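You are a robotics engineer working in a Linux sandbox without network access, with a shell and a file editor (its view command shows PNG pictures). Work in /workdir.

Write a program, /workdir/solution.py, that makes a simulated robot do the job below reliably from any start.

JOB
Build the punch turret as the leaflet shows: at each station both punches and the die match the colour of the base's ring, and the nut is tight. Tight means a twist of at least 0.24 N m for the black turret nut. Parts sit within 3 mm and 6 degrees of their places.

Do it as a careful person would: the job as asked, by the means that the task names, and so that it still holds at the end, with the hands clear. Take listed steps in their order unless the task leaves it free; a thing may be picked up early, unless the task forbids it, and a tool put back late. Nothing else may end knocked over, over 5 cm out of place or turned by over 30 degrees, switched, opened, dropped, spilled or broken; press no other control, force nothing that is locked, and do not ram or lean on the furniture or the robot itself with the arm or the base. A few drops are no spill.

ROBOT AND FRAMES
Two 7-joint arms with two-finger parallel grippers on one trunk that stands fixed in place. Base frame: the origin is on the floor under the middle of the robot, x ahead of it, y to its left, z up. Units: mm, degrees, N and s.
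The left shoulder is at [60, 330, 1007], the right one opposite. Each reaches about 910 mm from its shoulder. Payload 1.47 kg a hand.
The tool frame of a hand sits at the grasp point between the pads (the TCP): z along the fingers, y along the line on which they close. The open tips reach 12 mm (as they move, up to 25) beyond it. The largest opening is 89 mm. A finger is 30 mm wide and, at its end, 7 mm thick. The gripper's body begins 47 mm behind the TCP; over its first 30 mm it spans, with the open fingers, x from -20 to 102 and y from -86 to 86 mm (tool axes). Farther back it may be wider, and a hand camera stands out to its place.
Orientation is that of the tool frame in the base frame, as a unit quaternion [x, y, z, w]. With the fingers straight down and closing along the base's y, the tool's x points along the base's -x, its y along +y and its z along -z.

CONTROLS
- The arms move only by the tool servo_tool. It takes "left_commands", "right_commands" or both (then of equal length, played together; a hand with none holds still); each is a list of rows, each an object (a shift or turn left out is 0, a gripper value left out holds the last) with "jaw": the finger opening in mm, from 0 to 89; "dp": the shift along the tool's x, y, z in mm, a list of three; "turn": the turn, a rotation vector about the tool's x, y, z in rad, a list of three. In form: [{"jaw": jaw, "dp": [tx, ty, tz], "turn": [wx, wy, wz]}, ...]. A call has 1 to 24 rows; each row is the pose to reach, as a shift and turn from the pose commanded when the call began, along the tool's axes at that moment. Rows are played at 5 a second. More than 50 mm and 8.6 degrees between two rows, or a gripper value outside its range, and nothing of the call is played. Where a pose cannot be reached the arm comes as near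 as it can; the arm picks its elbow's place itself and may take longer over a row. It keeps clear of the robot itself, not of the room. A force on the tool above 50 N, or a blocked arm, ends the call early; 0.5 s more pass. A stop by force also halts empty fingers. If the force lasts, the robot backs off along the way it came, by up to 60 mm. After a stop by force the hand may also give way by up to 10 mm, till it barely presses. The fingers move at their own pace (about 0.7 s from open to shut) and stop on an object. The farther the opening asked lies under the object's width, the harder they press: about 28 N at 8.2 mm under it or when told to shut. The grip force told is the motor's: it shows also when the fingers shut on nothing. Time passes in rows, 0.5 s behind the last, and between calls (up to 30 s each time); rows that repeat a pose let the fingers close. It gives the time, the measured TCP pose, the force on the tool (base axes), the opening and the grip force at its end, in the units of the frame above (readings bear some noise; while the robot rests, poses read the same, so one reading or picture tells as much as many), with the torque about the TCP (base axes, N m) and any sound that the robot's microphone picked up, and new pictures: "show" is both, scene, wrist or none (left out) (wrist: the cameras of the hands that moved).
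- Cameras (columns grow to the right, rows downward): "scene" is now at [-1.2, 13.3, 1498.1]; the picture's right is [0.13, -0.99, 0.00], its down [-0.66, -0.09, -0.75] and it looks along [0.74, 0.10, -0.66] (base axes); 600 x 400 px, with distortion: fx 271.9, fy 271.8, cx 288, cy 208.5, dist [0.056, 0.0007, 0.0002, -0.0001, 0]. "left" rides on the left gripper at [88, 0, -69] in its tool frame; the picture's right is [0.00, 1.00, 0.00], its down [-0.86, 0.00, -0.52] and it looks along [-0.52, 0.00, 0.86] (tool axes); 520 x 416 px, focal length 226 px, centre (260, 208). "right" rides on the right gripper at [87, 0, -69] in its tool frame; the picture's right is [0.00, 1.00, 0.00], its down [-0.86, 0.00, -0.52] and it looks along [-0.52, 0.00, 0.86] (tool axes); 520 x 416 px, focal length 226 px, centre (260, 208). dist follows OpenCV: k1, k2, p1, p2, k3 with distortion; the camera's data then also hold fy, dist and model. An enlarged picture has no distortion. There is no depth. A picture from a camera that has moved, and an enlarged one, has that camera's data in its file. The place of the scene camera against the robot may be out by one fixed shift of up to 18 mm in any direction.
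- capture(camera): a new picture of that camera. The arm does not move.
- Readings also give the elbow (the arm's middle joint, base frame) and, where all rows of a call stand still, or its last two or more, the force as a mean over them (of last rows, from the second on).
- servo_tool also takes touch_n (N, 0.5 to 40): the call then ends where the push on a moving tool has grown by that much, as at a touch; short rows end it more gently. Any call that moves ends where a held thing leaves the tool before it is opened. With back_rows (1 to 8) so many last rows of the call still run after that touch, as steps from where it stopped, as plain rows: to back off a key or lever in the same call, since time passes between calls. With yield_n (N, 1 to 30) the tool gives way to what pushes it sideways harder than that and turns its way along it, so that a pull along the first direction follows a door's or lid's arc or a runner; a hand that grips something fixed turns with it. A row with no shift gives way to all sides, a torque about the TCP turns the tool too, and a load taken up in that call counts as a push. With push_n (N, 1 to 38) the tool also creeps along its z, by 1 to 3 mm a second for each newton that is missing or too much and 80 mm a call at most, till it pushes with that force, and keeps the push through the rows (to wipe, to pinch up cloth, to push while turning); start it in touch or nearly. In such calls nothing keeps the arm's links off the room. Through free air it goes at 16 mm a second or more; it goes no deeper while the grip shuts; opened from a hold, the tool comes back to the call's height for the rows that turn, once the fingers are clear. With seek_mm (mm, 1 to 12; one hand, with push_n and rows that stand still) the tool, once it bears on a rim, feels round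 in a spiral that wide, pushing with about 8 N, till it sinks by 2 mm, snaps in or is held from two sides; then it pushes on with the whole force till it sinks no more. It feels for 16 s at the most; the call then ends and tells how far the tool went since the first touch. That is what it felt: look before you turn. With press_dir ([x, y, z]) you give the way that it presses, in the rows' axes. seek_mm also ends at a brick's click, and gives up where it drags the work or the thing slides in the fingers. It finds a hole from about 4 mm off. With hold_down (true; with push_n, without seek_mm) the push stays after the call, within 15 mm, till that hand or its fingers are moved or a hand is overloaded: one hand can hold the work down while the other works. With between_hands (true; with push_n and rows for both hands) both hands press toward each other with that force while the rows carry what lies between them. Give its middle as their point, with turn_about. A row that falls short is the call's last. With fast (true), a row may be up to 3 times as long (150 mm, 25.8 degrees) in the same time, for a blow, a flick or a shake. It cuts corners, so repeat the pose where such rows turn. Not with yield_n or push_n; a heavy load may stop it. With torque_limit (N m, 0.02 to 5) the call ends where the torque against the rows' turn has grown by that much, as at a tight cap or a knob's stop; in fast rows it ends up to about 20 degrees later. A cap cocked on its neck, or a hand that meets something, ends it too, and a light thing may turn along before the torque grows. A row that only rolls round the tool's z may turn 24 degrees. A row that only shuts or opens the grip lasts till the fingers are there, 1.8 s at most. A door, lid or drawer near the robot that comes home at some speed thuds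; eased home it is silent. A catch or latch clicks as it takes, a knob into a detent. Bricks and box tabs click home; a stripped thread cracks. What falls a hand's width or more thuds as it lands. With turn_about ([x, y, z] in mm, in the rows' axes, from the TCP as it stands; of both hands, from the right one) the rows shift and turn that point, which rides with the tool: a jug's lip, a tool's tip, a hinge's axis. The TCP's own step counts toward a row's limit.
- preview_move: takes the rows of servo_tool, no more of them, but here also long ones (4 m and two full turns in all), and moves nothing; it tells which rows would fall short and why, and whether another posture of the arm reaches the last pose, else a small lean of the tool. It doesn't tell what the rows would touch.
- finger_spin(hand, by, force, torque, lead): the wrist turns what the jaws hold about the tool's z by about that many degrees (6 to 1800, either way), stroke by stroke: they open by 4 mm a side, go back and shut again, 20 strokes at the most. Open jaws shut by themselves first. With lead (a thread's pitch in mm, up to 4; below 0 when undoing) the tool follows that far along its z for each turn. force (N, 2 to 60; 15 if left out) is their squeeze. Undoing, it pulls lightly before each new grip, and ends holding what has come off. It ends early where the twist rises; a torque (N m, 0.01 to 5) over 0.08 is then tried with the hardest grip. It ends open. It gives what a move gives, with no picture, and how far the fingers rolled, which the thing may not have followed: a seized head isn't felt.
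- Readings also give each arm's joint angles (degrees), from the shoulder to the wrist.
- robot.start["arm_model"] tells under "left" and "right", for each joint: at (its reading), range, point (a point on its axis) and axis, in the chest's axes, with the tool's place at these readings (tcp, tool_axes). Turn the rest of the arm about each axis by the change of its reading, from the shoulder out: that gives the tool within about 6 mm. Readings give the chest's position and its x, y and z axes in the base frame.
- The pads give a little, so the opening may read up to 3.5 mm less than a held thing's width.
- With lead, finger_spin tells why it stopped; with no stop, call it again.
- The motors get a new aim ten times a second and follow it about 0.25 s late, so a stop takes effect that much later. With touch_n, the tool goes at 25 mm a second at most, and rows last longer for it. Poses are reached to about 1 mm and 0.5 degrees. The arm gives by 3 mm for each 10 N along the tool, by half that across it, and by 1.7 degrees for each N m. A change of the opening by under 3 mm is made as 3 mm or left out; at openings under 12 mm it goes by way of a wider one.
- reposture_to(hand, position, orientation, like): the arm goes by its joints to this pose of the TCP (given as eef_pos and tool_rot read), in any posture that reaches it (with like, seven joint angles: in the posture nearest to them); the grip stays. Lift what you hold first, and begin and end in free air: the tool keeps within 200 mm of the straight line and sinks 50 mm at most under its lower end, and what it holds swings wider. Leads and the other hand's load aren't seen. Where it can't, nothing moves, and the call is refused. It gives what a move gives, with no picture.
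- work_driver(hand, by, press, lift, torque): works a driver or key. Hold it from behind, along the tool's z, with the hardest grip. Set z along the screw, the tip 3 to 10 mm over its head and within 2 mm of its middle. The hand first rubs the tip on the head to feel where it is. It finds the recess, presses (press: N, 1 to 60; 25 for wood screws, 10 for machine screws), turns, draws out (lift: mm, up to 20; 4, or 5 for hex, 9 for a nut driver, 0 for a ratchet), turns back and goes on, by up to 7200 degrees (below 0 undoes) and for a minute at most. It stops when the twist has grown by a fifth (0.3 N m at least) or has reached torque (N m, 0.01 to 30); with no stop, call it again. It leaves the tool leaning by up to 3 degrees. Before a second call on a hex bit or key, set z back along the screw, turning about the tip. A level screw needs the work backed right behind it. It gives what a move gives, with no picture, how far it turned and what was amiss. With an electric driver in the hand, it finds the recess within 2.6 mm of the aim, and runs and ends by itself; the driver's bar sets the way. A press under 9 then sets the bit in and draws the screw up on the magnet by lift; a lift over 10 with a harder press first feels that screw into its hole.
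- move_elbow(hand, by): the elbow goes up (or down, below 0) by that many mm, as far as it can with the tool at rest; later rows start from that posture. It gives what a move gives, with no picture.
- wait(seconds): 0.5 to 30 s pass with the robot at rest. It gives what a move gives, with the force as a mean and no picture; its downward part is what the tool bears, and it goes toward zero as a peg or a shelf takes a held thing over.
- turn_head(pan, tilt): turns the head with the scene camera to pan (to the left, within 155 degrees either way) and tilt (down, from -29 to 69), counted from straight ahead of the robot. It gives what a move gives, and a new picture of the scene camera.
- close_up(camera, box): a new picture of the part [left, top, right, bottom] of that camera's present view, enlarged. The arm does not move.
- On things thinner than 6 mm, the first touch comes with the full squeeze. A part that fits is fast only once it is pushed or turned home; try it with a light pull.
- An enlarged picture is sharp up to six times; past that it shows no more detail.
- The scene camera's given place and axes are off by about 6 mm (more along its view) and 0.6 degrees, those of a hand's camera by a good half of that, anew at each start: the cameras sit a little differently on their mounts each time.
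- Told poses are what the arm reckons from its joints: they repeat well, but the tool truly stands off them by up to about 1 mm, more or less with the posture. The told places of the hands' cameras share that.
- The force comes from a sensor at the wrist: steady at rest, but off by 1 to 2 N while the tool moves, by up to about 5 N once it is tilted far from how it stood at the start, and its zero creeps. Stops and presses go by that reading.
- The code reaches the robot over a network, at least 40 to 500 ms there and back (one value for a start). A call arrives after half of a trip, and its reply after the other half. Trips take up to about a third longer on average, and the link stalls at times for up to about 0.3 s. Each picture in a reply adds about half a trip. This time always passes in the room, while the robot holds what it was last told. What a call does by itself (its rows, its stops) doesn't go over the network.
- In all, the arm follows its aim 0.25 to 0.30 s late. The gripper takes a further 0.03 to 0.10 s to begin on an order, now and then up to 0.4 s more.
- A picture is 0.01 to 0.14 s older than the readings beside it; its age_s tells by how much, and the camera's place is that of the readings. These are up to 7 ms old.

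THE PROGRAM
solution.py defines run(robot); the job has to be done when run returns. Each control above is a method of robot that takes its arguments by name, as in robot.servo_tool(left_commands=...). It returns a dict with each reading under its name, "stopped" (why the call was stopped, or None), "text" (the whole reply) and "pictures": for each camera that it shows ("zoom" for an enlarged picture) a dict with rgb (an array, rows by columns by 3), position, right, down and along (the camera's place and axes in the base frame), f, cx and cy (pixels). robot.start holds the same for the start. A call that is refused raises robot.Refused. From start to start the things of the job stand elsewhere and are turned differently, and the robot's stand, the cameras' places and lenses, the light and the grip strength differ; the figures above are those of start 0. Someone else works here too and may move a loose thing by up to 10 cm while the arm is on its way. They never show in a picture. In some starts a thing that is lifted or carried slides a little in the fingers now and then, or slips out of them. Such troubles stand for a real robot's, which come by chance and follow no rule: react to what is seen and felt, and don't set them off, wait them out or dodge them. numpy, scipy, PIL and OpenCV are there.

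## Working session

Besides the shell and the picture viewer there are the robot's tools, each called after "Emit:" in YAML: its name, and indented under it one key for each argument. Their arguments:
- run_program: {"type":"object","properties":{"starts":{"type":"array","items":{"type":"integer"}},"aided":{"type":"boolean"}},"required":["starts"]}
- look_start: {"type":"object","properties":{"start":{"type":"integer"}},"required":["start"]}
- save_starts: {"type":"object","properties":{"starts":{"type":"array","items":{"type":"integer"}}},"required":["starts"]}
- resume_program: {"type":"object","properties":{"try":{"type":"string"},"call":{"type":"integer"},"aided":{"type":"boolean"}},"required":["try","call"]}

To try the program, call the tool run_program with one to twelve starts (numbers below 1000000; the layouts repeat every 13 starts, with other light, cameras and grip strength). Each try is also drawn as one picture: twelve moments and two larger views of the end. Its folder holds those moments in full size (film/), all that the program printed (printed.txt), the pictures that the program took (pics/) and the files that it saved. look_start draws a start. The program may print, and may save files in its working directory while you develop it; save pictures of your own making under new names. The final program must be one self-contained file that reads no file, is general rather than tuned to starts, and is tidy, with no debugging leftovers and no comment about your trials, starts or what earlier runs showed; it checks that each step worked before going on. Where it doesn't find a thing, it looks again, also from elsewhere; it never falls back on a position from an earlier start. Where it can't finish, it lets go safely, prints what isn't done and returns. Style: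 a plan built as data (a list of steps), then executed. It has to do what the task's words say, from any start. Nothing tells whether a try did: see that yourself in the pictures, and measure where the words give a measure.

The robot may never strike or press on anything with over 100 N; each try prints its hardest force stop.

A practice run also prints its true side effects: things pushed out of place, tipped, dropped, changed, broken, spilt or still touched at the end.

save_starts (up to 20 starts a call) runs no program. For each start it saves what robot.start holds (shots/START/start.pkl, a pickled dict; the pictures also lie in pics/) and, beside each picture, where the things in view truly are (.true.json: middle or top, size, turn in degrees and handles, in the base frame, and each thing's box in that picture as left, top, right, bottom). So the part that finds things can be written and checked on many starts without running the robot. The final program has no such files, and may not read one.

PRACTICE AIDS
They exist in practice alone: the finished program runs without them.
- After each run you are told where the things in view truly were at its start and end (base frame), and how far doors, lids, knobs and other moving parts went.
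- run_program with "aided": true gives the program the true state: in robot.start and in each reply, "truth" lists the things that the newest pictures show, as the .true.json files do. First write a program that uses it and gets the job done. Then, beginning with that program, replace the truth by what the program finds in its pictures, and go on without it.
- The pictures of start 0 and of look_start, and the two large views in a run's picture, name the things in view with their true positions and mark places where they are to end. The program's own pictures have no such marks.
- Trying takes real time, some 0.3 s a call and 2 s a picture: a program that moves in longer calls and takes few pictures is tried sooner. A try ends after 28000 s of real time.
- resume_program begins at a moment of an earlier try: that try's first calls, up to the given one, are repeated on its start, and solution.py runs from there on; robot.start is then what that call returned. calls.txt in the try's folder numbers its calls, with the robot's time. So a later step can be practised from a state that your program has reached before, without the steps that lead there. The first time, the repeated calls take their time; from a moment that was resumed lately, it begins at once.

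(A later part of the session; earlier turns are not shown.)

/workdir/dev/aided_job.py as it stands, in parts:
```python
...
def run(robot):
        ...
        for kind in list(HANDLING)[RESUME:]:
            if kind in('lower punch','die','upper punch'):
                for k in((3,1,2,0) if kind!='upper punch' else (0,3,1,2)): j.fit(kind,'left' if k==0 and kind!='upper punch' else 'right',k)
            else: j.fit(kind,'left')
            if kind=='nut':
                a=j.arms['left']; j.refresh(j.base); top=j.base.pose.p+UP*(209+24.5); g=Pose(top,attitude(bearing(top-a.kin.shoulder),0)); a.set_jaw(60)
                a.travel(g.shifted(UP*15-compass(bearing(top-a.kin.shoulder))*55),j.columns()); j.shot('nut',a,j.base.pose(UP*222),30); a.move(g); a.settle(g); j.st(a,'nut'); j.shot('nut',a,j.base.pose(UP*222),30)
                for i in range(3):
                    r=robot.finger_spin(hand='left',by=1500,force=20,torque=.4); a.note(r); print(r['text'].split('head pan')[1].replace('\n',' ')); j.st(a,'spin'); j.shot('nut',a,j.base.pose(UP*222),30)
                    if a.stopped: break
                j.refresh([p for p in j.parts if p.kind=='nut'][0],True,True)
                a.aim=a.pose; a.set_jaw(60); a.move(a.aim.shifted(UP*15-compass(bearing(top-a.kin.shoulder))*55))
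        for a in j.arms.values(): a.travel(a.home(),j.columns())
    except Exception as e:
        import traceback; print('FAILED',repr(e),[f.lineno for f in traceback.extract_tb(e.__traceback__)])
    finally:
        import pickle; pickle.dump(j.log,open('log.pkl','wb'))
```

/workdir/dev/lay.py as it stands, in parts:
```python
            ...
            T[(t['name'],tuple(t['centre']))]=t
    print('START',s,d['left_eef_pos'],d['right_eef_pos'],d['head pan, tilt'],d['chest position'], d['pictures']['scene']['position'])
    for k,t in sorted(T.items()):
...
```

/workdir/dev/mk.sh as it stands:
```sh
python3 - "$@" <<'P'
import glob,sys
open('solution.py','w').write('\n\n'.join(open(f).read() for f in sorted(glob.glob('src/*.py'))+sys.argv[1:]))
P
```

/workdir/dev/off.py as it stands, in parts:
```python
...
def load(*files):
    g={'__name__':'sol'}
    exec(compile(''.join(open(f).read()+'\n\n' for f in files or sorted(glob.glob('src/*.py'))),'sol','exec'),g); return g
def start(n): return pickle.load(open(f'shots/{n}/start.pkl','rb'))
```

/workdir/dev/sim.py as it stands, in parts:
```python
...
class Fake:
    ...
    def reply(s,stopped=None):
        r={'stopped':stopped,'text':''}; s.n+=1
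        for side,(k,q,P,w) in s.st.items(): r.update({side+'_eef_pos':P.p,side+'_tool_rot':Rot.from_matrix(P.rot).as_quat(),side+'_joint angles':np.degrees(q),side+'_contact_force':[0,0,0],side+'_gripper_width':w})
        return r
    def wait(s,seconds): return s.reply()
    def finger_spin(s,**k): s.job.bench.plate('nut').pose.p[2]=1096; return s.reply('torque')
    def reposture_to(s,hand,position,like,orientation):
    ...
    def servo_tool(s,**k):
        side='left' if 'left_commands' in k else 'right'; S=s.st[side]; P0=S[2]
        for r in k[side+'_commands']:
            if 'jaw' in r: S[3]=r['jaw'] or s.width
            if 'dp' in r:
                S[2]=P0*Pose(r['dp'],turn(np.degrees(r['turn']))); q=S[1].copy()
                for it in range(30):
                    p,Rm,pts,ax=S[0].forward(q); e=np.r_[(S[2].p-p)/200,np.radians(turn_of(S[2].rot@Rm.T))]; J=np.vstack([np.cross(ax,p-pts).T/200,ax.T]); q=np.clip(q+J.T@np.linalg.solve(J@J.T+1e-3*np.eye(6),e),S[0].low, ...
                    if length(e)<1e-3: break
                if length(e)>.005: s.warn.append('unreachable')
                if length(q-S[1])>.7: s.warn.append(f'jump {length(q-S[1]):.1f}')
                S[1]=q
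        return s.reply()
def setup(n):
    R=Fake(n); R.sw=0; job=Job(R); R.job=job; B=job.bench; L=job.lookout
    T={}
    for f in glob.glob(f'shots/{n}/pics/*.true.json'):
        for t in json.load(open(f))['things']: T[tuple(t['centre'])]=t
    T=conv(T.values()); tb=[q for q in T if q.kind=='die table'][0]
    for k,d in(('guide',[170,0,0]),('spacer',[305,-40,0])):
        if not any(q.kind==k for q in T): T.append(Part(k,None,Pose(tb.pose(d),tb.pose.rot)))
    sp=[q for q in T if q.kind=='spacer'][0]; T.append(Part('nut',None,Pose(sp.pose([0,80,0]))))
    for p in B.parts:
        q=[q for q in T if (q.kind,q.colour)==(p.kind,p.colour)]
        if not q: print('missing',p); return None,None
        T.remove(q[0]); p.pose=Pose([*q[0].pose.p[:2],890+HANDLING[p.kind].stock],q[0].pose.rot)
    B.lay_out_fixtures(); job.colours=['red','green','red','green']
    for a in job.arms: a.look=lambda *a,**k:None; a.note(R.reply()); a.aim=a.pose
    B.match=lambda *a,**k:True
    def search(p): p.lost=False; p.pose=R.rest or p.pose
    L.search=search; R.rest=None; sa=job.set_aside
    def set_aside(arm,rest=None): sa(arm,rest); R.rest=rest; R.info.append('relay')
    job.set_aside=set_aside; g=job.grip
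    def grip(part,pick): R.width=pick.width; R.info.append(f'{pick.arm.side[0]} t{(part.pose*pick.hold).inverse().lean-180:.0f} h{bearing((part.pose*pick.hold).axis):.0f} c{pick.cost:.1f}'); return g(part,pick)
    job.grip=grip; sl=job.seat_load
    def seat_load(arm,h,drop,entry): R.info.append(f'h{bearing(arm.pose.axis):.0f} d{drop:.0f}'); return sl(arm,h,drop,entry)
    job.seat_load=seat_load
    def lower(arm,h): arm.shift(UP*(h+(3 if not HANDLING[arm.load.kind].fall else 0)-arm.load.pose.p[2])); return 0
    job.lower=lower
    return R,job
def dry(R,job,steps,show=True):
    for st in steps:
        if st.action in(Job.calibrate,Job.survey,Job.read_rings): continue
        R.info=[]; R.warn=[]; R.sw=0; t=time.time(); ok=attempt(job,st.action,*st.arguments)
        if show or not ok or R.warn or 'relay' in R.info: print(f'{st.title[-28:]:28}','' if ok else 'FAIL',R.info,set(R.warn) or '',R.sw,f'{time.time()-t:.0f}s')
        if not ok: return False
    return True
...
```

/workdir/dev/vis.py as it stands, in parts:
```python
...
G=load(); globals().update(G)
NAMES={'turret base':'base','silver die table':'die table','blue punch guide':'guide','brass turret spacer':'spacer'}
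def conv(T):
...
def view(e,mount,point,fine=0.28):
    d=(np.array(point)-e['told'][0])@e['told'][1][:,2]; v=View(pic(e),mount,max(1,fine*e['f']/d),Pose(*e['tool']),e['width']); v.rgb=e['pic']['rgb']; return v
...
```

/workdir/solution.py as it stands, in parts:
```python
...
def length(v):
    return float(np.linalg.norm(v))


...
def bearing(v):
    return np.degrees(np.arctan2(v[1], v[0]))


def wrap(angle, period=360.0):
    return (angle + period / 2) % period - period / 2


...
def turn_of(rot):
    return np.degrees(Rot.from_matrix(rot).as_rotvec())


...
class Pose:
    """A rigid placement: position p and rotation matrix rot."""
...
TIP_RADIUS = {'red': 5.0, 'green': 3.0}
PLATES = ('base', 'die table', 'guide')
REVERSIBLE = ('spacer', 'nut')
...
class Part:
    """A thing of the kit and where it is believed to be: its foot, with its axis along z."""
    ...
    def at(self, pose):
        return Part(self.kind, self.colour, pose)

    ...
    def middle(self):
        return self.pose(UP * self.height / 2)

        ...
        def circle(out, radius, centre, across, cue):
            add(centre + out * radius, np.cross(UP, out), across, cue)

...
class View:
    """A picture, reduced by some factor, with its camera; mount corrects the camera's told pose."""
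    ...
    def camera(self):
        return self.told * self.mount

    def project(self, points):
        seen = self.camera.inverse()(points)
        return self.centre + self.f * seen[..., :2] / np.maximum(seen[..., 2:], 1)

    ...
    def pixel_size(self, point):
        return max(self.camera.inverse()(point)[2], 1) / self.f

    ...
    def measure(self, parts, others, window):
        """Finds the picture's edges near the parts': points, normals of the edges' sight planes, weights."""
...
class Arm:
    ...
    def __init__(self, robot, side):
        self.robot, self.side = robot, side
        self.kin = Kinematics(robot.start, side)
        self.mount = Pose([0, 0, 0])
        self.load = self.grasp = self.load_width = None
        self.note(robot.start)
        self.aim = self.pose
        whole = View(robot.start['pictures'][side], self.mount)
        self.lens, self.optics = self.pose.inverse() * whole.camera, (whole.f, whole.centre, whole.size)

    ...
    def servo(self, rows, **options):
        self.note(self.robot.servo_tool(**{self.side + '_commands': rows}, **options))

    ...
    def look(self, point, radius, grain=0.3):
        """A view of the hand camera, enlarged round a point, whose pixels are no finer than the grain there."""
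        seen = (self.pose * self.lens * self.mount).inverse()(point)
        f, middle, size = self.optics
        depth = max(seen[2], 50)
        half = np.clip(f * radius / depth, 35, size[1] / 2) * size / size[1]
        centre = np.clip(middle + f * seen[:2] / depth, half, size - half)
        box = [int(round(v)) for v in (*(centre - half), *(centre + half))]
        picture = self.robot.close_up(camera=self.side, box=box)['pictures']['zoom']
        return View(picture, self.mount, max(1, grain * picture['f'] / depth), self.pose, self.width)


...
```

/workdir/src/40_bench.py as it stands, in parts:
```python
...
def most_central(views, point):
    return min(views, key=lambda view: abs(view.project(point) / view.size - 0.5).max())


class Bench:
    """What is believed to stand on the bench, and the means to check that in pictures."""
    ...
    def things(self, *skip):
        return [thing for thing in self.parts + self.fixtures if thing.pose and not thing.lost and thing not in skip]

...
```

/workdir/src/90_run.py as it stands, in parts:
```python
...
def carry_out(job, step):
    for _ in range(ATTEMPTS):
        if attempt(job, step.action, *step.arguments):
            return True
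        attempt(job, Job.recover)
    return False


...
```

```bash
cd /workdir && cat > dev/spy.py <<'E'
# development wrapper: logs, overlays, state for resuming
import pickle,time,traceback,base64,zlib
STATE=None
STOP=99
NAMES={'turret base':'base','silver die table':'die table','blue punch guide':'guide','brass turret spacer':'spacer'}
LOGF=[]; IMS=[]; FAILS=[]; SPY=None
def say(*a): LOGF.append(' '.join(str(x) for x in a))
def true_parts(T):
    for t in T or []:
        n=t['name']; k,c=(NAMES[n],None) if n in NAMES else ('nut',None) if 'nut' in n else (n.split(' ',1)[-1],n.split()[0])
        yield k,c,t
def err(part):
    C=[t for k,c,t in true_parts(SPY.truth) if (k,c)==(part.kind,part.colour)]
    if not C: return ''
    t=min(C,key=lambda t:length(t['centre']-part.middle))
    return f"err{(part.middle-t['centre']).round(1)} tilt{t['tilt']}"+(f" dyaw{wrap(part.pose.yaw-t['yaw'],90):.1f}" if part.kind in PLATES else '')
class Spy:
    def __init__(s,r): s.r=r; s.start=r.start; s.Refused=r.Refused; s.n=0; s.t=0; s.truth=None
    def __getattr__(s,n):
        def f(**k):
            s.n+=1
            try: r=getattr(s.r,n)(**k)
            except s.Refused as e: say('   refused',n,str(e)[:80]); raise
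            s.t=r.get('time',s.t)
            if 'truth' in r and n in('capture','close_up'): s.truth=r['truth']
            side=k.get('hand') or ('left' if 'left_commands' in k else 'right'); extra=r['text'].split('head pan')[-1].split('\n')[1:] if n in('finger_spin','servo_tool') else []
            extra=[l for l in extra if l.strip() and not l.startswith(('truth','picture','pics'))]
            if r.get('stopped') or n=='finger_spin' or 'seek_mm' in k or 'sound' in r['text']: say(f'   #{s.n} {n}',np.round(r[side+'_eef_pos'],1),'F',r[side+'_contact_force'],'w',r[side+'_gripper_width'],(r['stopped'] or '')[:70],' | '.join(extra)[:260] if n=='finger_spin' or 'seek_mm' in k or 'sound' in r['text'] else '')
            return r
        return f
_vi=View.__init__
def vi(s,picture,mount,reduce=1.0,tool=None,jaw=0): _vi(s,picture,mount,reduce,tool,jaw); s.raw=(picture,reduce,tool,jaw); s.no=SPY.n if SPY else 0
View.__init__=vi
def overlay(v,parts,others,text):
    W,H=390,312; rgb=v.raw[0]['rgb']; s=W/v.size[0]; im=np.zeros((H,W,3),np.uint8); r=cv2.resize(rgb[...,::-1],(W,int(W*rgb.shape[0]/rgb.shape[1])),interpolation=cv2.INTER_AREA)[:H]; im[:len(r)]=r
    P,pl,w,f=v.measure(parts,others,.9)
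    if len(P):
        miss=(pl*(P-v.camera.p)).sum(1); g=max(.3,.5*v.pixel_size(parts[0].middle))
        for u,ok in zip((v.project(P)+.5)*s-.5,f&(abs(miss)<2*g)): cv2.circle(im,(int(u[0]*8),int(u[1]*8)),7,(0,255,255) if ok else (255,60,0),-1,cv2.LINE_AA,3)
    cv2.putText(im,text,(4,14),0,.45,(0,0,0),3); cv2.putText(im,text,(4,14),0,.45,(255,255,255),1); IMS.append(cv2.imencode('.jpg',im)[1])
def plain(parts): return [(p.kind,p.colour,p.pose and p.pose.p,p.pose and p.pose.rot,p.fitted,p.lost) for p in parts]
def keep(tag,views,bench,parts,extra=None): FAILS.append(dict(tag=tag,no=len(IMS)-1,views=[(v.raw[0],v.raw[1],v.raw[2] and (v.raw[2].p,v.raw[2].rot),v.raw[3],(v.mount.p,v.mount.rot)) for v in views],parts=plain(bench.parts),fixtures=plain(bench.fixtures),idx=[bench.parts.index(p) if p in bench.parts else None for p in parts],own=plain(parts),truth=SPY.truth,extra=extra))
_align=align; LAST=[None]
def align(parts,views,others,slack,window): sc=_align(parts,views,others,slack,window); LAST[0]=(sc,parts,others); return sc
_match=Bench.match
def match(s,parts,view,*a,**k):
    p0=parts[0].pose; own=plain(parts); ok=_match(s,parts,view,*a,**k); sc,cp,oth=LAST[0]; c=cp[0]
    say(f'  [{len(IMS)}] #{view.no} {c} {sc:.2f}','' if ok else 'NO','d',(c.pose.p-p0.p).round(1),f'lean{c.pose.lean:.1f}',f'yaw{c.pose.yaw:.1f}' if c.kind in PLATES else '',err(c)); overlay(view,cp,oth,f'{len(IMS)} {c} {sc:.2f}')
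    if sc<.72 and len(FAILS)<60: keep('match',[view],s,parts,(own,a))
    return ok
Bench.match=match
_hunt=Bench.hunt
def hunt(s,part,views,spots,poses,reach,holder=None):
    F=_hunt(s,part,views,spots,poses,reach,holder)
    if not holder:
        say(f'  [{len(IMS)}] hunt {part}',[(round(float(a),2),part.at(b).middle.round().tolist(),round(b.lean)) for a,b in F[:3]],[(t['centre'],t['tilt']) for k,c,t in true_parts(SPY.truth) if (k,c)==(part.kind,part.colour)])
        g=part.at(F[0][1] if F else part.pose); overlay(most_central(views,g.middle),[g],s.things(part),f'{len(IMS)} hunt {part}')
        if len(FAILS)<80: keep('hunt',views,s,[part],(spots,reach))
    elif not F or F[0][0]<.6: say('  weak stock',part,F and F[0][0])
    return F
Bench.hunt=hunt
def wrapm(cls,name,after):
    f=getattr(cls,name)
    def g(s,*a,**k): r=f(s,*a,**k); after(s,r,*a,**k); return r
    setattr(cls,name,g)
wrapm(Lookout,'calibrate',lambda s,r,arm:say('  mount',arm.mount.p.round(1),turn_of(arm.mount.rot).round(2),err(s.bench.base)))
wrapm(Job,'grip',lambda s,r,part,pick:say(f'  grip {r.side} w{r.width} h{bearing(r.pose.axis):.0f} c{pick.cost:.1f}',np.degrees(r.joints).round().astype(int)))
wrapm(Job,'seat_load',lambda s,r,arm,h,drop,entry:say(f'  seated {r} over {arm.load.pose.p[2]-h:.1f} drop {drop:.1f} h{bearing(arm.pose.axis):.0f}'))
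def attempt(job,action,*arguments):
    try: action(job,*arguments); return True
    except (Setback,job.robot.Refused) as e: say(f'SETBACK #{SPY.n} t{SPY.t:.0f}',e); print('Setback',e); return False
def dump(job): return dict(parts=plain(job.bench.parts),fix=plain(job.bench.fixtures),colours=job.colours,chosen={k:job.bench.parts.index(v) for k,v in job.chosen.items()},mounts=[(m.p,m.rot) for m in [a.mount for a in job.arms]+[job.lookout.mount]],n=SPY.n)
def restore(job,d):
    for p,(k,c,P,R,f,l) in zip(job.bench.parts,d['parts']): p.pose=None if P is None else Pose(P,R); p.fitted,p.lost=f,l
    job.bench.fixtures=[Part(k,c,Pose(P,R)) for k,c,P,R,f,l in d['fix']]; job.colours=d['colours']; job.chosen={k:job.bench.parts[v] for k,v in d['chosen'].items()}
    job.arms[0].mount,job.arms[1].mount,job.lookout.mount=[Pose(*m) for m in d['mounts']]
def hook(job,number): pass
def run(robot):
    global SPY
    np.set_printoptions(suppress=True,linewidth=200); SPY=robot=Spy(robot); first=0; states={}; t0=time.time()
    if STATE:
        first,d=pickle.loads(zlib.decompress(base64.b64decode(STATE))); SPY.n=d['n']; robot.start['pictures']={s:robot.capture(camera=s)['pictures'][s] for s in('left','right')}
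        if 'left_eef_pos' not in robot.start: robot.start.update({k:v for k,v in robot.wait(seconds=.5).items() if k!='pictures'})
    job=Job(robot)
    if STATE: restore(job,d)
    try:
        for number,step in list(enumerate(PLAN))[first:STOP]:
            states[number]=dump(job); say(f'== {number} {step.title} #{SPY.n} t{SPY.t:.0f} real{time.time()-t0:.0f}'); hook(job,number)
            if not carry_out(job,step): print('NOT DONE from',step.title); attempt(job,Job.let_go); break
        else: print('built')
    except Exception as e: say(traceback.format_exc()); print('CRASH',repr(e))
    finally:
        states['end']=dump(job); open('log.txt','w').write('\n'.join(LOGF)+'\n'); pickle.dump(IMS,open('ims.pkl','wb')); pickle.dump(FAILS,open('fails.pkl','wb')); pickle.dump(states,open('states.pkl','wb'))
E
cat > dev/ims.py <<'E'
import sys,pickle,cv2,numpy as np
I=pickle.load(open(f'runs/{sys.argv[1]}/ims.pkl','rb')); ims=[cv2.imdecode(I[int(i)],1) for i in sys.argv[2:]]; cols=min(4,len(ims))
while len(ims)%cols: ims.append(np.zeros_like(ims[0]))
cv2.imwrite('dev/a.png',np.vstack([np.hstack(ims[i:i+cols]) for i in range(0,len(ims),cols)]))
E
cat > dev/res.py <<'E'
# python3 dev/res.py RUN STEP [STOP] [extra files]: builds a resuming solution.py
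import sys,pickle,base64,zlib,os
d=pickle.load(open(f'runs/{sys.argv[1]}/states.pkl','rb'))[int(sys.argv[2])]
open('dev/_r.py','w').write(f"STATE={base64.b64encode(zlib.compress(pickle.dumps((int(sys.argv[2]),d))))!r}\nSTOP={sys.argv[3] if len(sys.argv)>3 else 99}\n")
os.system('sh dev/mk.sh dev/spy.py dev/_r.py '+' '.join(sys.argv[4:])); print('resume at call',d['n'])
E
echo "STOP=10" > dev/_r.py; sh dev/mk.sh dev/spy.py dev/_r.py; python3 -c "import solution"
```

```text
(no output)
```

Emit:
run_program:
  starts: [1]
  aided: true

```text
start 1: the program ran to its end; ended at 201 s after 148 calls; force stops 0; side effects: none; picture: runs/019_start1/film.png
truly, at the start (base frame, mm): turret base middle [584.0, 91.0, 998.0], turned -103.0 degrees; silver die table middle [544.0, 332.0, 924.0], turned -87.0 degrees; blue punch guide middle [714.0, 342.0, 918.0], turned -87.0 degrees; brass turret spacer middle [851.0, 310.0, 921.0], turned -87.0 degrees; green lower punch middle [554.0, -94.0, 943.0], turned -78.0 degrees; green die middle [481.0, -110.0, 909.0], turned -78.0 degrees; green upper punch middle [637.0, -76.0, 945.0], turned -78.0 degrees; red lower punch middle [580.0, -215.0, 943.0], turned -78.0 degrees; red die middle [506.0, -231.0, 909.0], turned -78.0 degrees; red upper punch middle [663.0, -198.0, 945.0], turned -78.0 degrees; green lower punch middle [567.0, -155.0, 943.0], turned -78.0 degrees; green die middle [494.0, -170.0, 909.0], turned -78.0 degrees; green upper punch middle [650.0, -137.0, 945.0], turned -78.0 degrees; red lower punch middle [593.0, -276.0, 943.0], turned -78.0 degrees; red die middle [519.0, -292.0, 909.0], turned -78.0 degrees; red upper punch middle [676.0, -258.0, 945.0], turned -78.0 degrees
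truly, at the end (base frame, mm): turret base middle [577.0, 97.0, 998.0], turned -94.0 degrees; silver die table middle [544.0, 332.0, 924.0], turned -87.0 degrees; blue punch guide middle [714.0, 342.0, 918.0], turned -87.0 degrees; brass turret spacer middle [851.0, 310.0, 921.0], turned -87.0 degrees; green lower punch middle [554.0, -94.0, 943.0], turned -78.0 degrees; green die middle [481.0, -110.0, 909.0], turned -78.0 degrees; green upper punch middle [637.0, -76.0, 945.0], turned -78.0 degrees; red lower punch middle [580.0, -215.0, 943.0], turned -78.0 degrees; red die middle [506.0, -231.0, 909.0], turned -78.0 degrees; red upper punch middle [663.0, -198.0, 945.0], turned -78.0 degrees; green lower punch middle [567.0, -155.0, 943.0], turned -78.0 degrees; green die middle [494.0, -170.0, 909.0], turned -78.0 degrees; green upper punch middle [650.0, -137.0, 945.0], turned -78.0 degrees; red lower punch middle [593.0, -276.0, 943.0], turned -78.0 degrees; red die middle [519.0, -292.0, 909.0], turned -78.0 degrees; red upper punch middle [676.0, -258.0, 945.0], turned -78.0 degrees
Setback the colours of the rings are unclear
Setback the colours of the rings are unclear
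Setback the colours of the rings are unclear
Setback the colours of the rings are unclear
Setback the colours of the rings are unclear
Setback the colours of the rings are unclear
Setback the colours of the rings are unclear
Setback the colours of the rings are unclear
NOT DONE from read the colours of the rings
```

```bash
cd /workdir; cat runs/019_start1/log.txt | head -100; wc -l src/*.py dev/spy.py
```

```text
== 0 calibrate the right hand camera #0 t0 real0
  [0] #10 base 0.99  d [-10.2  -9.9   2.3] lean0.2 yaw-13.3 err[-1.  -2.1  4.7] tilt0 dyaw-0.3
  [1] #15 base 0.99  d [-3.4  3.4  1.6] lean0.3 yaw-13.3 err[-4.3  1.6  4. ] tilt0 dyaw-0.3
  [2] #20 base 1.00  d [ 6.8 -4.2  1.4] lean0.3 yaw-13.3 err[ 2.4 -3.5  3.7] tilt0 dyaw-0.3
  [3] #24 base 1.00  d [-4.4  0.2  1. ] lean0.3 yaw-13.4 err[-2.2 -2.9  3.4] tilt0 dyaw-0.4
  [4] #31 base 1.00  d [-0.1  1.6  2.5] lean0.2 yaw-13.3 err[-2.2 -1.1  4.9] tilt0 dyaw-0.3
  [5] #36 base 1.00  d [ 2.3 -2.6  1. ] lean0.3 yaw-13.4 err[-0.  -4.2  3.3] tilt0 dyaw-0.4
  mount [-0.9 -4.9  2.8] [-0.29 -0.1   0.01] err[0.6 0.9 1.9] tilt0 dyaw-0.3
== 1 calibrate the left hand camera #36 t57 real78
  [6] #40 base 1.00  d [-2.5 -3.2  3.4] lean0.2 yaw-13.6 err[-1.7 -2.7  5.3] tilt0 dyaw-0.6
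  [7] #43 base 1.00  d [0.  4.1 3.1] lean0.3 yaw-13.5 err[-2.4  1.4  5. ] tilt0 dyaw-0.5
  [8] #48 base 1.00  d [ 1.4 -5.9  2.6] lean0.3 yaw-13.5 err[-0.  -4.2  4.5] tilt0 dyaw-0.5
  [9] #52 base 1.00  d [-2.3  2.3  3. ] lean0.2 yaw-13.5 err[-2.6 -2.3  4.9] tilt0 dyaw-0.5
  [10] #55 base 1.00  d [0.5 1.2 3.8] lean0.1 yaw-13.6 err[-2.5 -1.   5.7] tilt0 dyaw-0.6
  mount [-2.1 -1.6  3.5] [-0.03 -0.01 -0.06] err[ 0.5 -1.   1.8] tilt0 dyaw-0.5
== 2 find the parts #55 t86 real115
  [11] #59 base 1.00  d [2.2 7.6 7.1] lean0.1 yaw-13.4 err[2.7 6.6 8.9] tilt0 dyaw-0.4
== 3 bring the base within reach #61 t89 real130
  [12] #65 base 1.00  d [-0.   1.7  0.3] lean0.2 yaw-13.3 err[0.2 0.5 2.1] tilt0 dyaw-0.3
  [13] #68 base 1.00  d [0.1 0.3 0.1] lean0.2 yaw-13.3 err[0.3 0.7 2.2] tilt0 dyaw-0.3
  grip right w20.0 h77 c2.6 [   7   19   26  106   75   33 -107]
  [14] #82 base 0.97  d [ 0.5 -0.6  1.9] lean0.1 yaw-4.1 err[0.2 0.1 1.9] tilt0 dyaw-0.1
== 4 read the colours of the rings #82 t118 real162
  [15] #85 base 1.00  d [0.  0.6 0. ] lean0.0 yaw-4.1 err[0.4 1.  1.9] tilt0 dyaw-0.1
  [16] #88 base 0.99  d [-0.2 -0.6 -0. ] lean0.0 yaw-4.1 err[0.2 0.4 1.9] tilt0 dyaw-0.1
SETBACK #88 t125 the colours of the rings are unclear
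  [17] #94 base 1.00  d [ 0.4  0.6 -0. ] lean0.1 yaw-4.1 err[0.5 1.1 1.8] tilt0 dyaw-0.1
  [18] #97 base 0.99  d [-0.6 -0.5  0.1] lean0.1 yaw-4.1 err[-0.1  0.6  1.9] tilt0 dyaw-0.1
SETBACK #97 t136 the colours of the rings are unclear
  [19] #102 base 1.00  d [ 0.9  0.6 -0. ] lean0.1 yaw-4.1 err[0.8 1.2 1.9] tilt0 dyaw-0.1
  [20] #105 base 0.99  d [-0.9 -0.4  0. ] lean0.1 yaw-4.1 err[-0.1  0.8  1.9] tilt0 dyaw-0.1
SETBACK #105 t146 the colours of the rings are unclear
  [21] #110 base 1.00  d [0.6 0.2 0.1] lean0.1 yaw-4.1 err[0.5 1.  2. ] tilt0 dyaw-0.1
  [22] #113 base 0.99  d [-0.4 -0.4  0.1] lean0.1 yaw-4.1 err[0.1 0.6 2.1] tilt0 dyaw-0.1
SETBACK #113 t155 the colours of the rings are unclear
  [23] #118 base 1.00  d [ 0.6  0.4 -0. ] lean0.1 yaw-4.1 err[0.7 1.1 2. ] tilt0 dyaw-0.1
  [24] #121 base 0.99  d [-0.5 -0.5 -0.1] lean0.1 yaw-4.1 err[0.2 0.6 1.9] tilt0 dyaw-0.1
SETBACK #121 t166 the colours of the rings are unclear
  [25] #126 base 1.00  d [0.4 0.5 0.1] lean0.1 yaw-4.1 err[0.6 1.2 2. ] tilt0 dyaw-0.1
  [26] #129 base 1.00  d [-0.5 -0.6 -0.2] lean0.1 yaw-4.2 err[0.1 0.6 1.8] tilt0 dyaw-0.2
SETBACK #129 t175 the colours of the rings are unclear
  [27] #134 base 1.00  d [0.6 0.4 0.2] lean0.1 yaw-4.1 err[0.7 1.1 2. ] tilt0 dyaw-0.1
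  [28] #137 base 0.99  d [-0.4 -0.3  0.1] lean0.1 yaw-4.1 err[0.3 0.7 2.1] tilt0 dyaw-0.1
SETBACK #137 t185 the colours of the rings are unclear
  [29] #142 base 1.00  d [ 0.4  0.3 -0.2] lean0.1 yaw-4.1 err[0.7 1.  1.9] tilt0 dyaw-0.1
  [30] #145 base 0.99  d [-0.6 -0.5  0. ] lean0.1 yaw-4.1 err[0.2 0.6 1.9] tilt0 dyaw-0.1
SETBACK #145 t194 the colours of the rings are unclear
   89 src/00_head.py
  167 src/10_parts.py
   67 src/20_kin.py
   73 src/25_shape.py
  174 src/27_view.py
  205 src/30_arm.py
  133 src/40_bench.py
  199 src/50_eyes.py
   86 src/60_plan.py
  311 src/70_job.py
   53 src/90_run.py
   93 dev/spy.py
 1650 total
```

```bash
cd /workdir; cat src/00_head.py src/10_parts.py
```

```text
"""Builds the punch turret in the leaflet's order with a two-armed robot.

Units are mm, degrees and N.  A hand's attitude is given by its heading (the compass direction in which
the fingers point) and its tilt from straight down, with the hand camera on top.
"""
from collections import namedtuple
from functools import lru_cache, partial
from itertools import islice, product

import cv2
import numpy as np
from scipy.optimize import least_squares
from scipy.spatial.transform import Rotation as Rot

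UP = np.array([0.0, 0.0, 1.0])


class Setback(Exception):
    """A step went wrong in a way that a fresh look and another attempt may mend."""


def unit(v):
    return v / np.maximum(np.linalg.norm(v, axis=-1, keepdims=True), 1e-9)


def length(v):
    return float(np.linalg.norm(v))


def compass(angle):
    angle = np.radians(angle)
    return np.stack([np.cos(angle), np.sin(angle), 0.0 * angle], -1)


def bearing(v):
    return np.degrees(np.arctan2(v[1], v[0]))


def wrap(angle, period=360.0):
    return (angle + period / 2) % period - period / 2


def turn(vector):
    """Rotation matrix of a rotation vector in degrees."""
    return Rot.from_rotvec(np.radians(vector)).as_matrix()


def turn_of(rot):
    return np.degrees(Rot.from_matrix(rot).as_rotvec())


def attitude(heading, tilt):
    ahead, c, s = compass(heading), np.cos(np.radians(tilt)), np.sin(np.radians(tilt))
    x, z = c * ahead + s * UP, s * ahead - c * UP
    return np.array([x, np.cross(z, x), z]).T


class Pose:
    """A rigid placement: position p and rotation matrix rot."""

    def __init__(self, p, rot=np.eye(3)):
        self.p, self.rot = np.array(p, float), rot

    def __call__(self, points):
        return np.asarray(points, float) @ self.rot.T + self.p

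    def __mul__(self, other):
        return Pose(self(other.p), self.rot @ other.rot)

    def inverse(self):
        return Pose(-self.rot.T @ self.p, self.rot.T)

    def shifted(self, step):
        return Pose(self.p + step, self.rot)

    def spun(self, angle):
        return Pose(self.p, self.rot @ turn(UP * angle))

    @property
    def axis(self):
        return self.rot[:, 2]

    @property
    def yaw(self):
        return bearing(self.rot[:, 0])

    @property
    def lean(self):
        return np.degrees(np.arccos(np.clip(self.rot[2, 2], -1, 1)))
BENCH_HEIGHT, BENCH_EDGE = 890.0, 400.0
STATIONS = compass(45 + 90 * np.arange(4)) * 47.0
TIP_RADIUS = {'red': 5.0, 'green': 3.0}
PLATES = ('base', 'die table', 'guide')
REVERSIBLE = ('spacer', 'nut')

# solids: stacked cylinders (radius, bottom, top), measured from the foot; outlines: the cue that tells each
# from its background; circles and holes: (radius, height, cue inside or outside), round its axis or round
# each station; band: bottom and top of the coloured band on its wall; square: height of the square hole.
Shape = namedtuple('Shape', 'solids outlines circles holes band square', defaults=((), (), (), None, None))


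@lru_cache(maxsize=None)
def shape_of(kind, colour):
    tip = TIP_RADIUS.get(colour, 0)
    return {
        'base': Shape([(76, 0, 30), (18, 30, 79), (12.8, 79, 201), (5, 201, 216)],
                      holes=[(20.5, 30, '+ring'), (14.4, 30, '-ring')]),
        'lower punch': Shape([(12.4, 0, 8), (9.5, 8, 72), (tip, 72, 90)], 3 * ['any'], band=(34, 54)),
        'die table': Shape([(67.7, 0, 27), (17.7, 27, 49)], 2 * ['any'], holes=[(15.9, 27, '+any')], square=49),
        'die': Shape([(14.8, 0, 22)], band=(8.3, 13.3), circles=[
            (13.65, 22, f'+{colour}'), (9, 22, f'-{colour}'), (14.3, 0, '+any'), (tip + 0.5, 0, '+dark')]),
        'spacer': Shape([(18, 0, 42)], ['any'], [(r, z, cue) for z in (0, 42)
                                                 for r, cue in ((17.9, '+brass'), (13.3, '-brass'))]),
        'guide': Shape([(67.5, 0, 22), (17.6, 22, 36)], ['blue', 'any'], holes=[(10.4, 22, '+any')], square=36),
        'nut': Shape([(17.1, 0, 16)], ['dark'], [(5.1, 0, '+any'), (5.1, 16, '+any')]),
        'upper punch': Shape([(tip, 0, 16), (9.5, 16, 85), (12.1, 85, 95)], 3 * ['dark'], [(9.05, 95, f'+{colour}')],
                             band=(43, 60)),
        'board': Shape([(80, 0, 10)]),
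        'rack plate': Shape([(50, 0, 8)]),
        'lower block': Shape([(20, 0, 17)]),
        'upper block': Shape([(22, 0, 50)]),
        'leaflet': Shape([(50, 0, 280)]),
    }[kind]


# The pads' lowest corner is `low` over the part's foot, and the part's axis is `ahead` of the pads' middle.
Grip = namedtuple('Grip', 'tilt low ahead width')

# stock: height of the foot over the bench as the part is laid out, and what holds it there; plate and seat:
# the plate that takes it and the height of its foot over that plate's; fall: how far it may sink into its
# seat by itself; grips: the usual one first, then those for a part that lies or stands in a tight place.
Handling = namedtuple('Handling', 'stock holder plate seat fall grips')
HANDLING = {
    'base': Handling(0, None, None, 0, 0, [Grip(60, 83, 5, 20), Grip(45, 83, 5, 20)]),
    'lower punch': Handling(8, 'lower block', 'base', 14, 0,
                            [Grip(60, 36.5, 10, 19), Grip(60, 33, 17, 19), Grip(25, 52, 0, 19)]),
    'die table': Handling(10, 'board', 'base', 79, 0, [Grip(45, 29.5, 4, 36), Grip(25, 29.5, 0, 36)]),
    'die': Handling(8, 'rack plate', 'die table', 12, 11,
                    [Grip(60, 8, 10, 29.5), Grip(60, 8, 13, 29.5), Grip(25, 8, 0, 29.5), Grip(60, 16.5, 10, 29.5)]),
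    'spacer': Handling(10, 'board', 'die table', 49, 0,
                       [Grip(45, 15, 3, 36), Grip(60, 10, 10, 36), Grip(25, 15, 0, 36)]),
    'guide': Handling(10, 'board', 'die table', 91, 0, [Grip(45, 24, 4, 35), Grip(25, 24, 0, 35)]),
    'nut': Handling(10, 'board', 'guide', 45, 0, [Grip(45, 2.5, 4, 34), Grip(60, 2.5, 10.5, 34), Grip(25, 2.5, 0, 34)]),
    'upper punch': Handling(8, 'upper block', 'guide', -62, 52,
                            [Grip(60, 83.5, 10, 24.5), Grip(50, 83.5, 5, 24.5), Grip(60, 43, 17, 19)]),
}
KIT = ([(kind, None) for kind in PLATES + REVERSIBLE]
       + [(kind, colour) for kind in ('lower punch', 'die', 'upper punch') for colour in 2 * list(TIP_RADIUS)])


class Part:
    """A thing of the kit and where it is believed to be: its foot, with its axis along z."""

    def __init__(self, kind, colour=None, pose=None):
        self.kind, self.colour, self.pose = kind, colour, pose
        self.shape = shape_of(kind, colour)
        self.height = self.shape.solids[-1][2]
        self.radius = max(r for r, _, _ in self.shape.solids)
        self.fitted = self.lost = False

    def __str__(self):
        return f'{self.colour} {self.kind}' if self.colour else self.kind

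    def at(self, pose):
        return Part(self.kind, self.colour, pose)

    @property
    def middle(self):
        return self.pose(UP * self.height / 2)

    def reversed(self, pose):
        """The pose that fills the same room with the part's ends exchanged."""
        return pose * Pose(UP * self.height, turn([180, 0, 0]))

    def attitudes(self, tumbled):
        """The poses in which it can rest on the origin."""
        poses = [Pose([0, 0, 0]).spun(yaw) for yaw in (range(-40, 50, 10) if self.kind in PLATES else [0])]
        if tumbled and self.kind not in PLATES:
            if self.kind in ('die', 'upper punch'):
                poses.append(self.reversed(poses[0]))
            for way in range(0, 180 if self.kind in REVERSIBLE else 360, 10 if self.height > 50 else 20):
                poses.append(Pose(UP * self.radius - compass(way) * self.height / 2, turn(UP * way) @ turn([0, 90, 0])))
        return poses

    def hull(self):
        """Points on its surface and axis, in its own frame."""
        ring = np.vstack([compass(np.arange(0, 360, 15)), np.zeros(3)])
        return np.vstack([ring * r + z * UP for r, bottom, top in self.shape.solids for z in (bottom, top)])

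    def columns(self):
        """Upright columns (x, y, radius, top) that contain it."""
        if self.pose.lean < 10:
            return [(*self.pose.p[:2], r, self.pose.p[2] + top) for r, _, top in self.shape.solids]
        return [(*p[:2], r, p[2] + r) for r, bottom, top in self.shape.solids
                for p in self.pose(np.linspace(bottom, top, 6)[:, None] * UP)]

    def hides(self, points, eye):
        """Which of the points it hides from an eye."""
        back = self.pose.inverse()
        start = back(points)
        ray = back(eye) - start
        radius, bottom, top = np.array(self.shape.solids, float).T[:, :, None]
        rise = np.where(abs(ray[:, 2]) < 1e-6, 1e-6, ray[:, 2])
        ends = (np.array([bottom + 0.3, top - 0.3]) - start[:, 2]) / rise
        enter, leave = np.maximum(ends.min(0), 0), np.minimum(ends.max(0), 1)
        nearest = -(start[:, :2] * ray[:, :2]).sum(1) / ((ray[:, :2] ** 2).sum(1) + 1e-9)
        passing = start[:, :2] + np.clip(nearest, enter, leave)[..., None] * ray[:, :2]
        return ((enter < leave) & (np.linalg.norm(passing, axis=-1) < radius - 0.3)).any(0)

    def edges(self, eye):
        """The edges that face an eye, as rows of point, direction, way to the cue's side, and cue."""
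        eye, shape, rows = self.pose.inverse()(eye), self.shape, []

        def add(points, along, across, cue):
            channel, sign = CUES[cue]
            rows.append(np.column_stack([*np.broadcast_arrays(points, along, sign * across),
                                         np.full(len(points), channel)]))

        def spokes(radius):
            return compass(np.linspace(0, 360, int(np.clip(3 * radius, 16, 72)), endpoint=False))

        def circle(out, radius, centre, across, cue):
            add(centre + out * radius, np.cross(UP, out), across, cue)

        def walls(radius, bottom, top, cue):
            half = np.degrees(np.arccos(min(1, radius / np.hypot(*eye[:2]))))
            heights = np.arange(bottom + 1.5, top - 1, 2.5)[:, None] * UP
            for out in compass(bearing(eye) + np.array([half, -half])) if half > 25 else ():
                add(out * radius + heights, UP, -out, cue)

        for (radius, bottom, top), outline in zip(shape.solids, shape.outlines):
            out = spokes(radius)
            walls(radius, bottom, top, outline)
            for z, face_seen in ((bottom, eye[2] < bottom), (top, eye[2] > top)):
                wall_seen = out @ eye > radius
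                shown = wall_seen | face_seen if outline == 'any' else wall_seen != face_seen
                inward = -out[shown] * radius + UP * ((bottom + top) / 2 - z)
                circle(out[shown], radius, z * UP, inward, outline)
        for marks, centres in ((shape.circles, [np.zeros(3)]), (shape.holes, STATIONS)):
            for (radius, z, cue), centre in product(marks, centres):
                if (eye[2] > z) == (z > 0):
                    out = spokes(radius)
                    circle(out, radius, centre + z * UP, -out if cue[0] == '+' else out, cue[1:])
        if shape.band:
            radius = next(r for r, _, top in shape.solids if top > shape.band[1])
            out = spokes(radius)
            out = out[(unit(eye - out * radius - shape.band[1] * UP) * out).sum(1) > 0.12]
            walls(radius, *shape.band, self.colour)
            for z, way in zip(shape.band, (UP, -UP)):
                circle(out, radius, z * UP, way, self.colour)
        for out in compass(np.arange(0, 360, 90)) if shape.square else ():
            side = np.cross(UP, out)
            add(out * 10.3 + shape.square * UP + np.linspace(-8, 8, 9)[:, None] * side, side, out, 'any')
        rows = np.vstack(rows or [np.zeros((0, 10))])
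        return np.column_stack([self.pose(rows[:, :3]), rows[:, 3:6] @ self.pose.rot.T,
                                rows[:, 6:9] @ self.pose.rot.T, rows[:, 9]])
```

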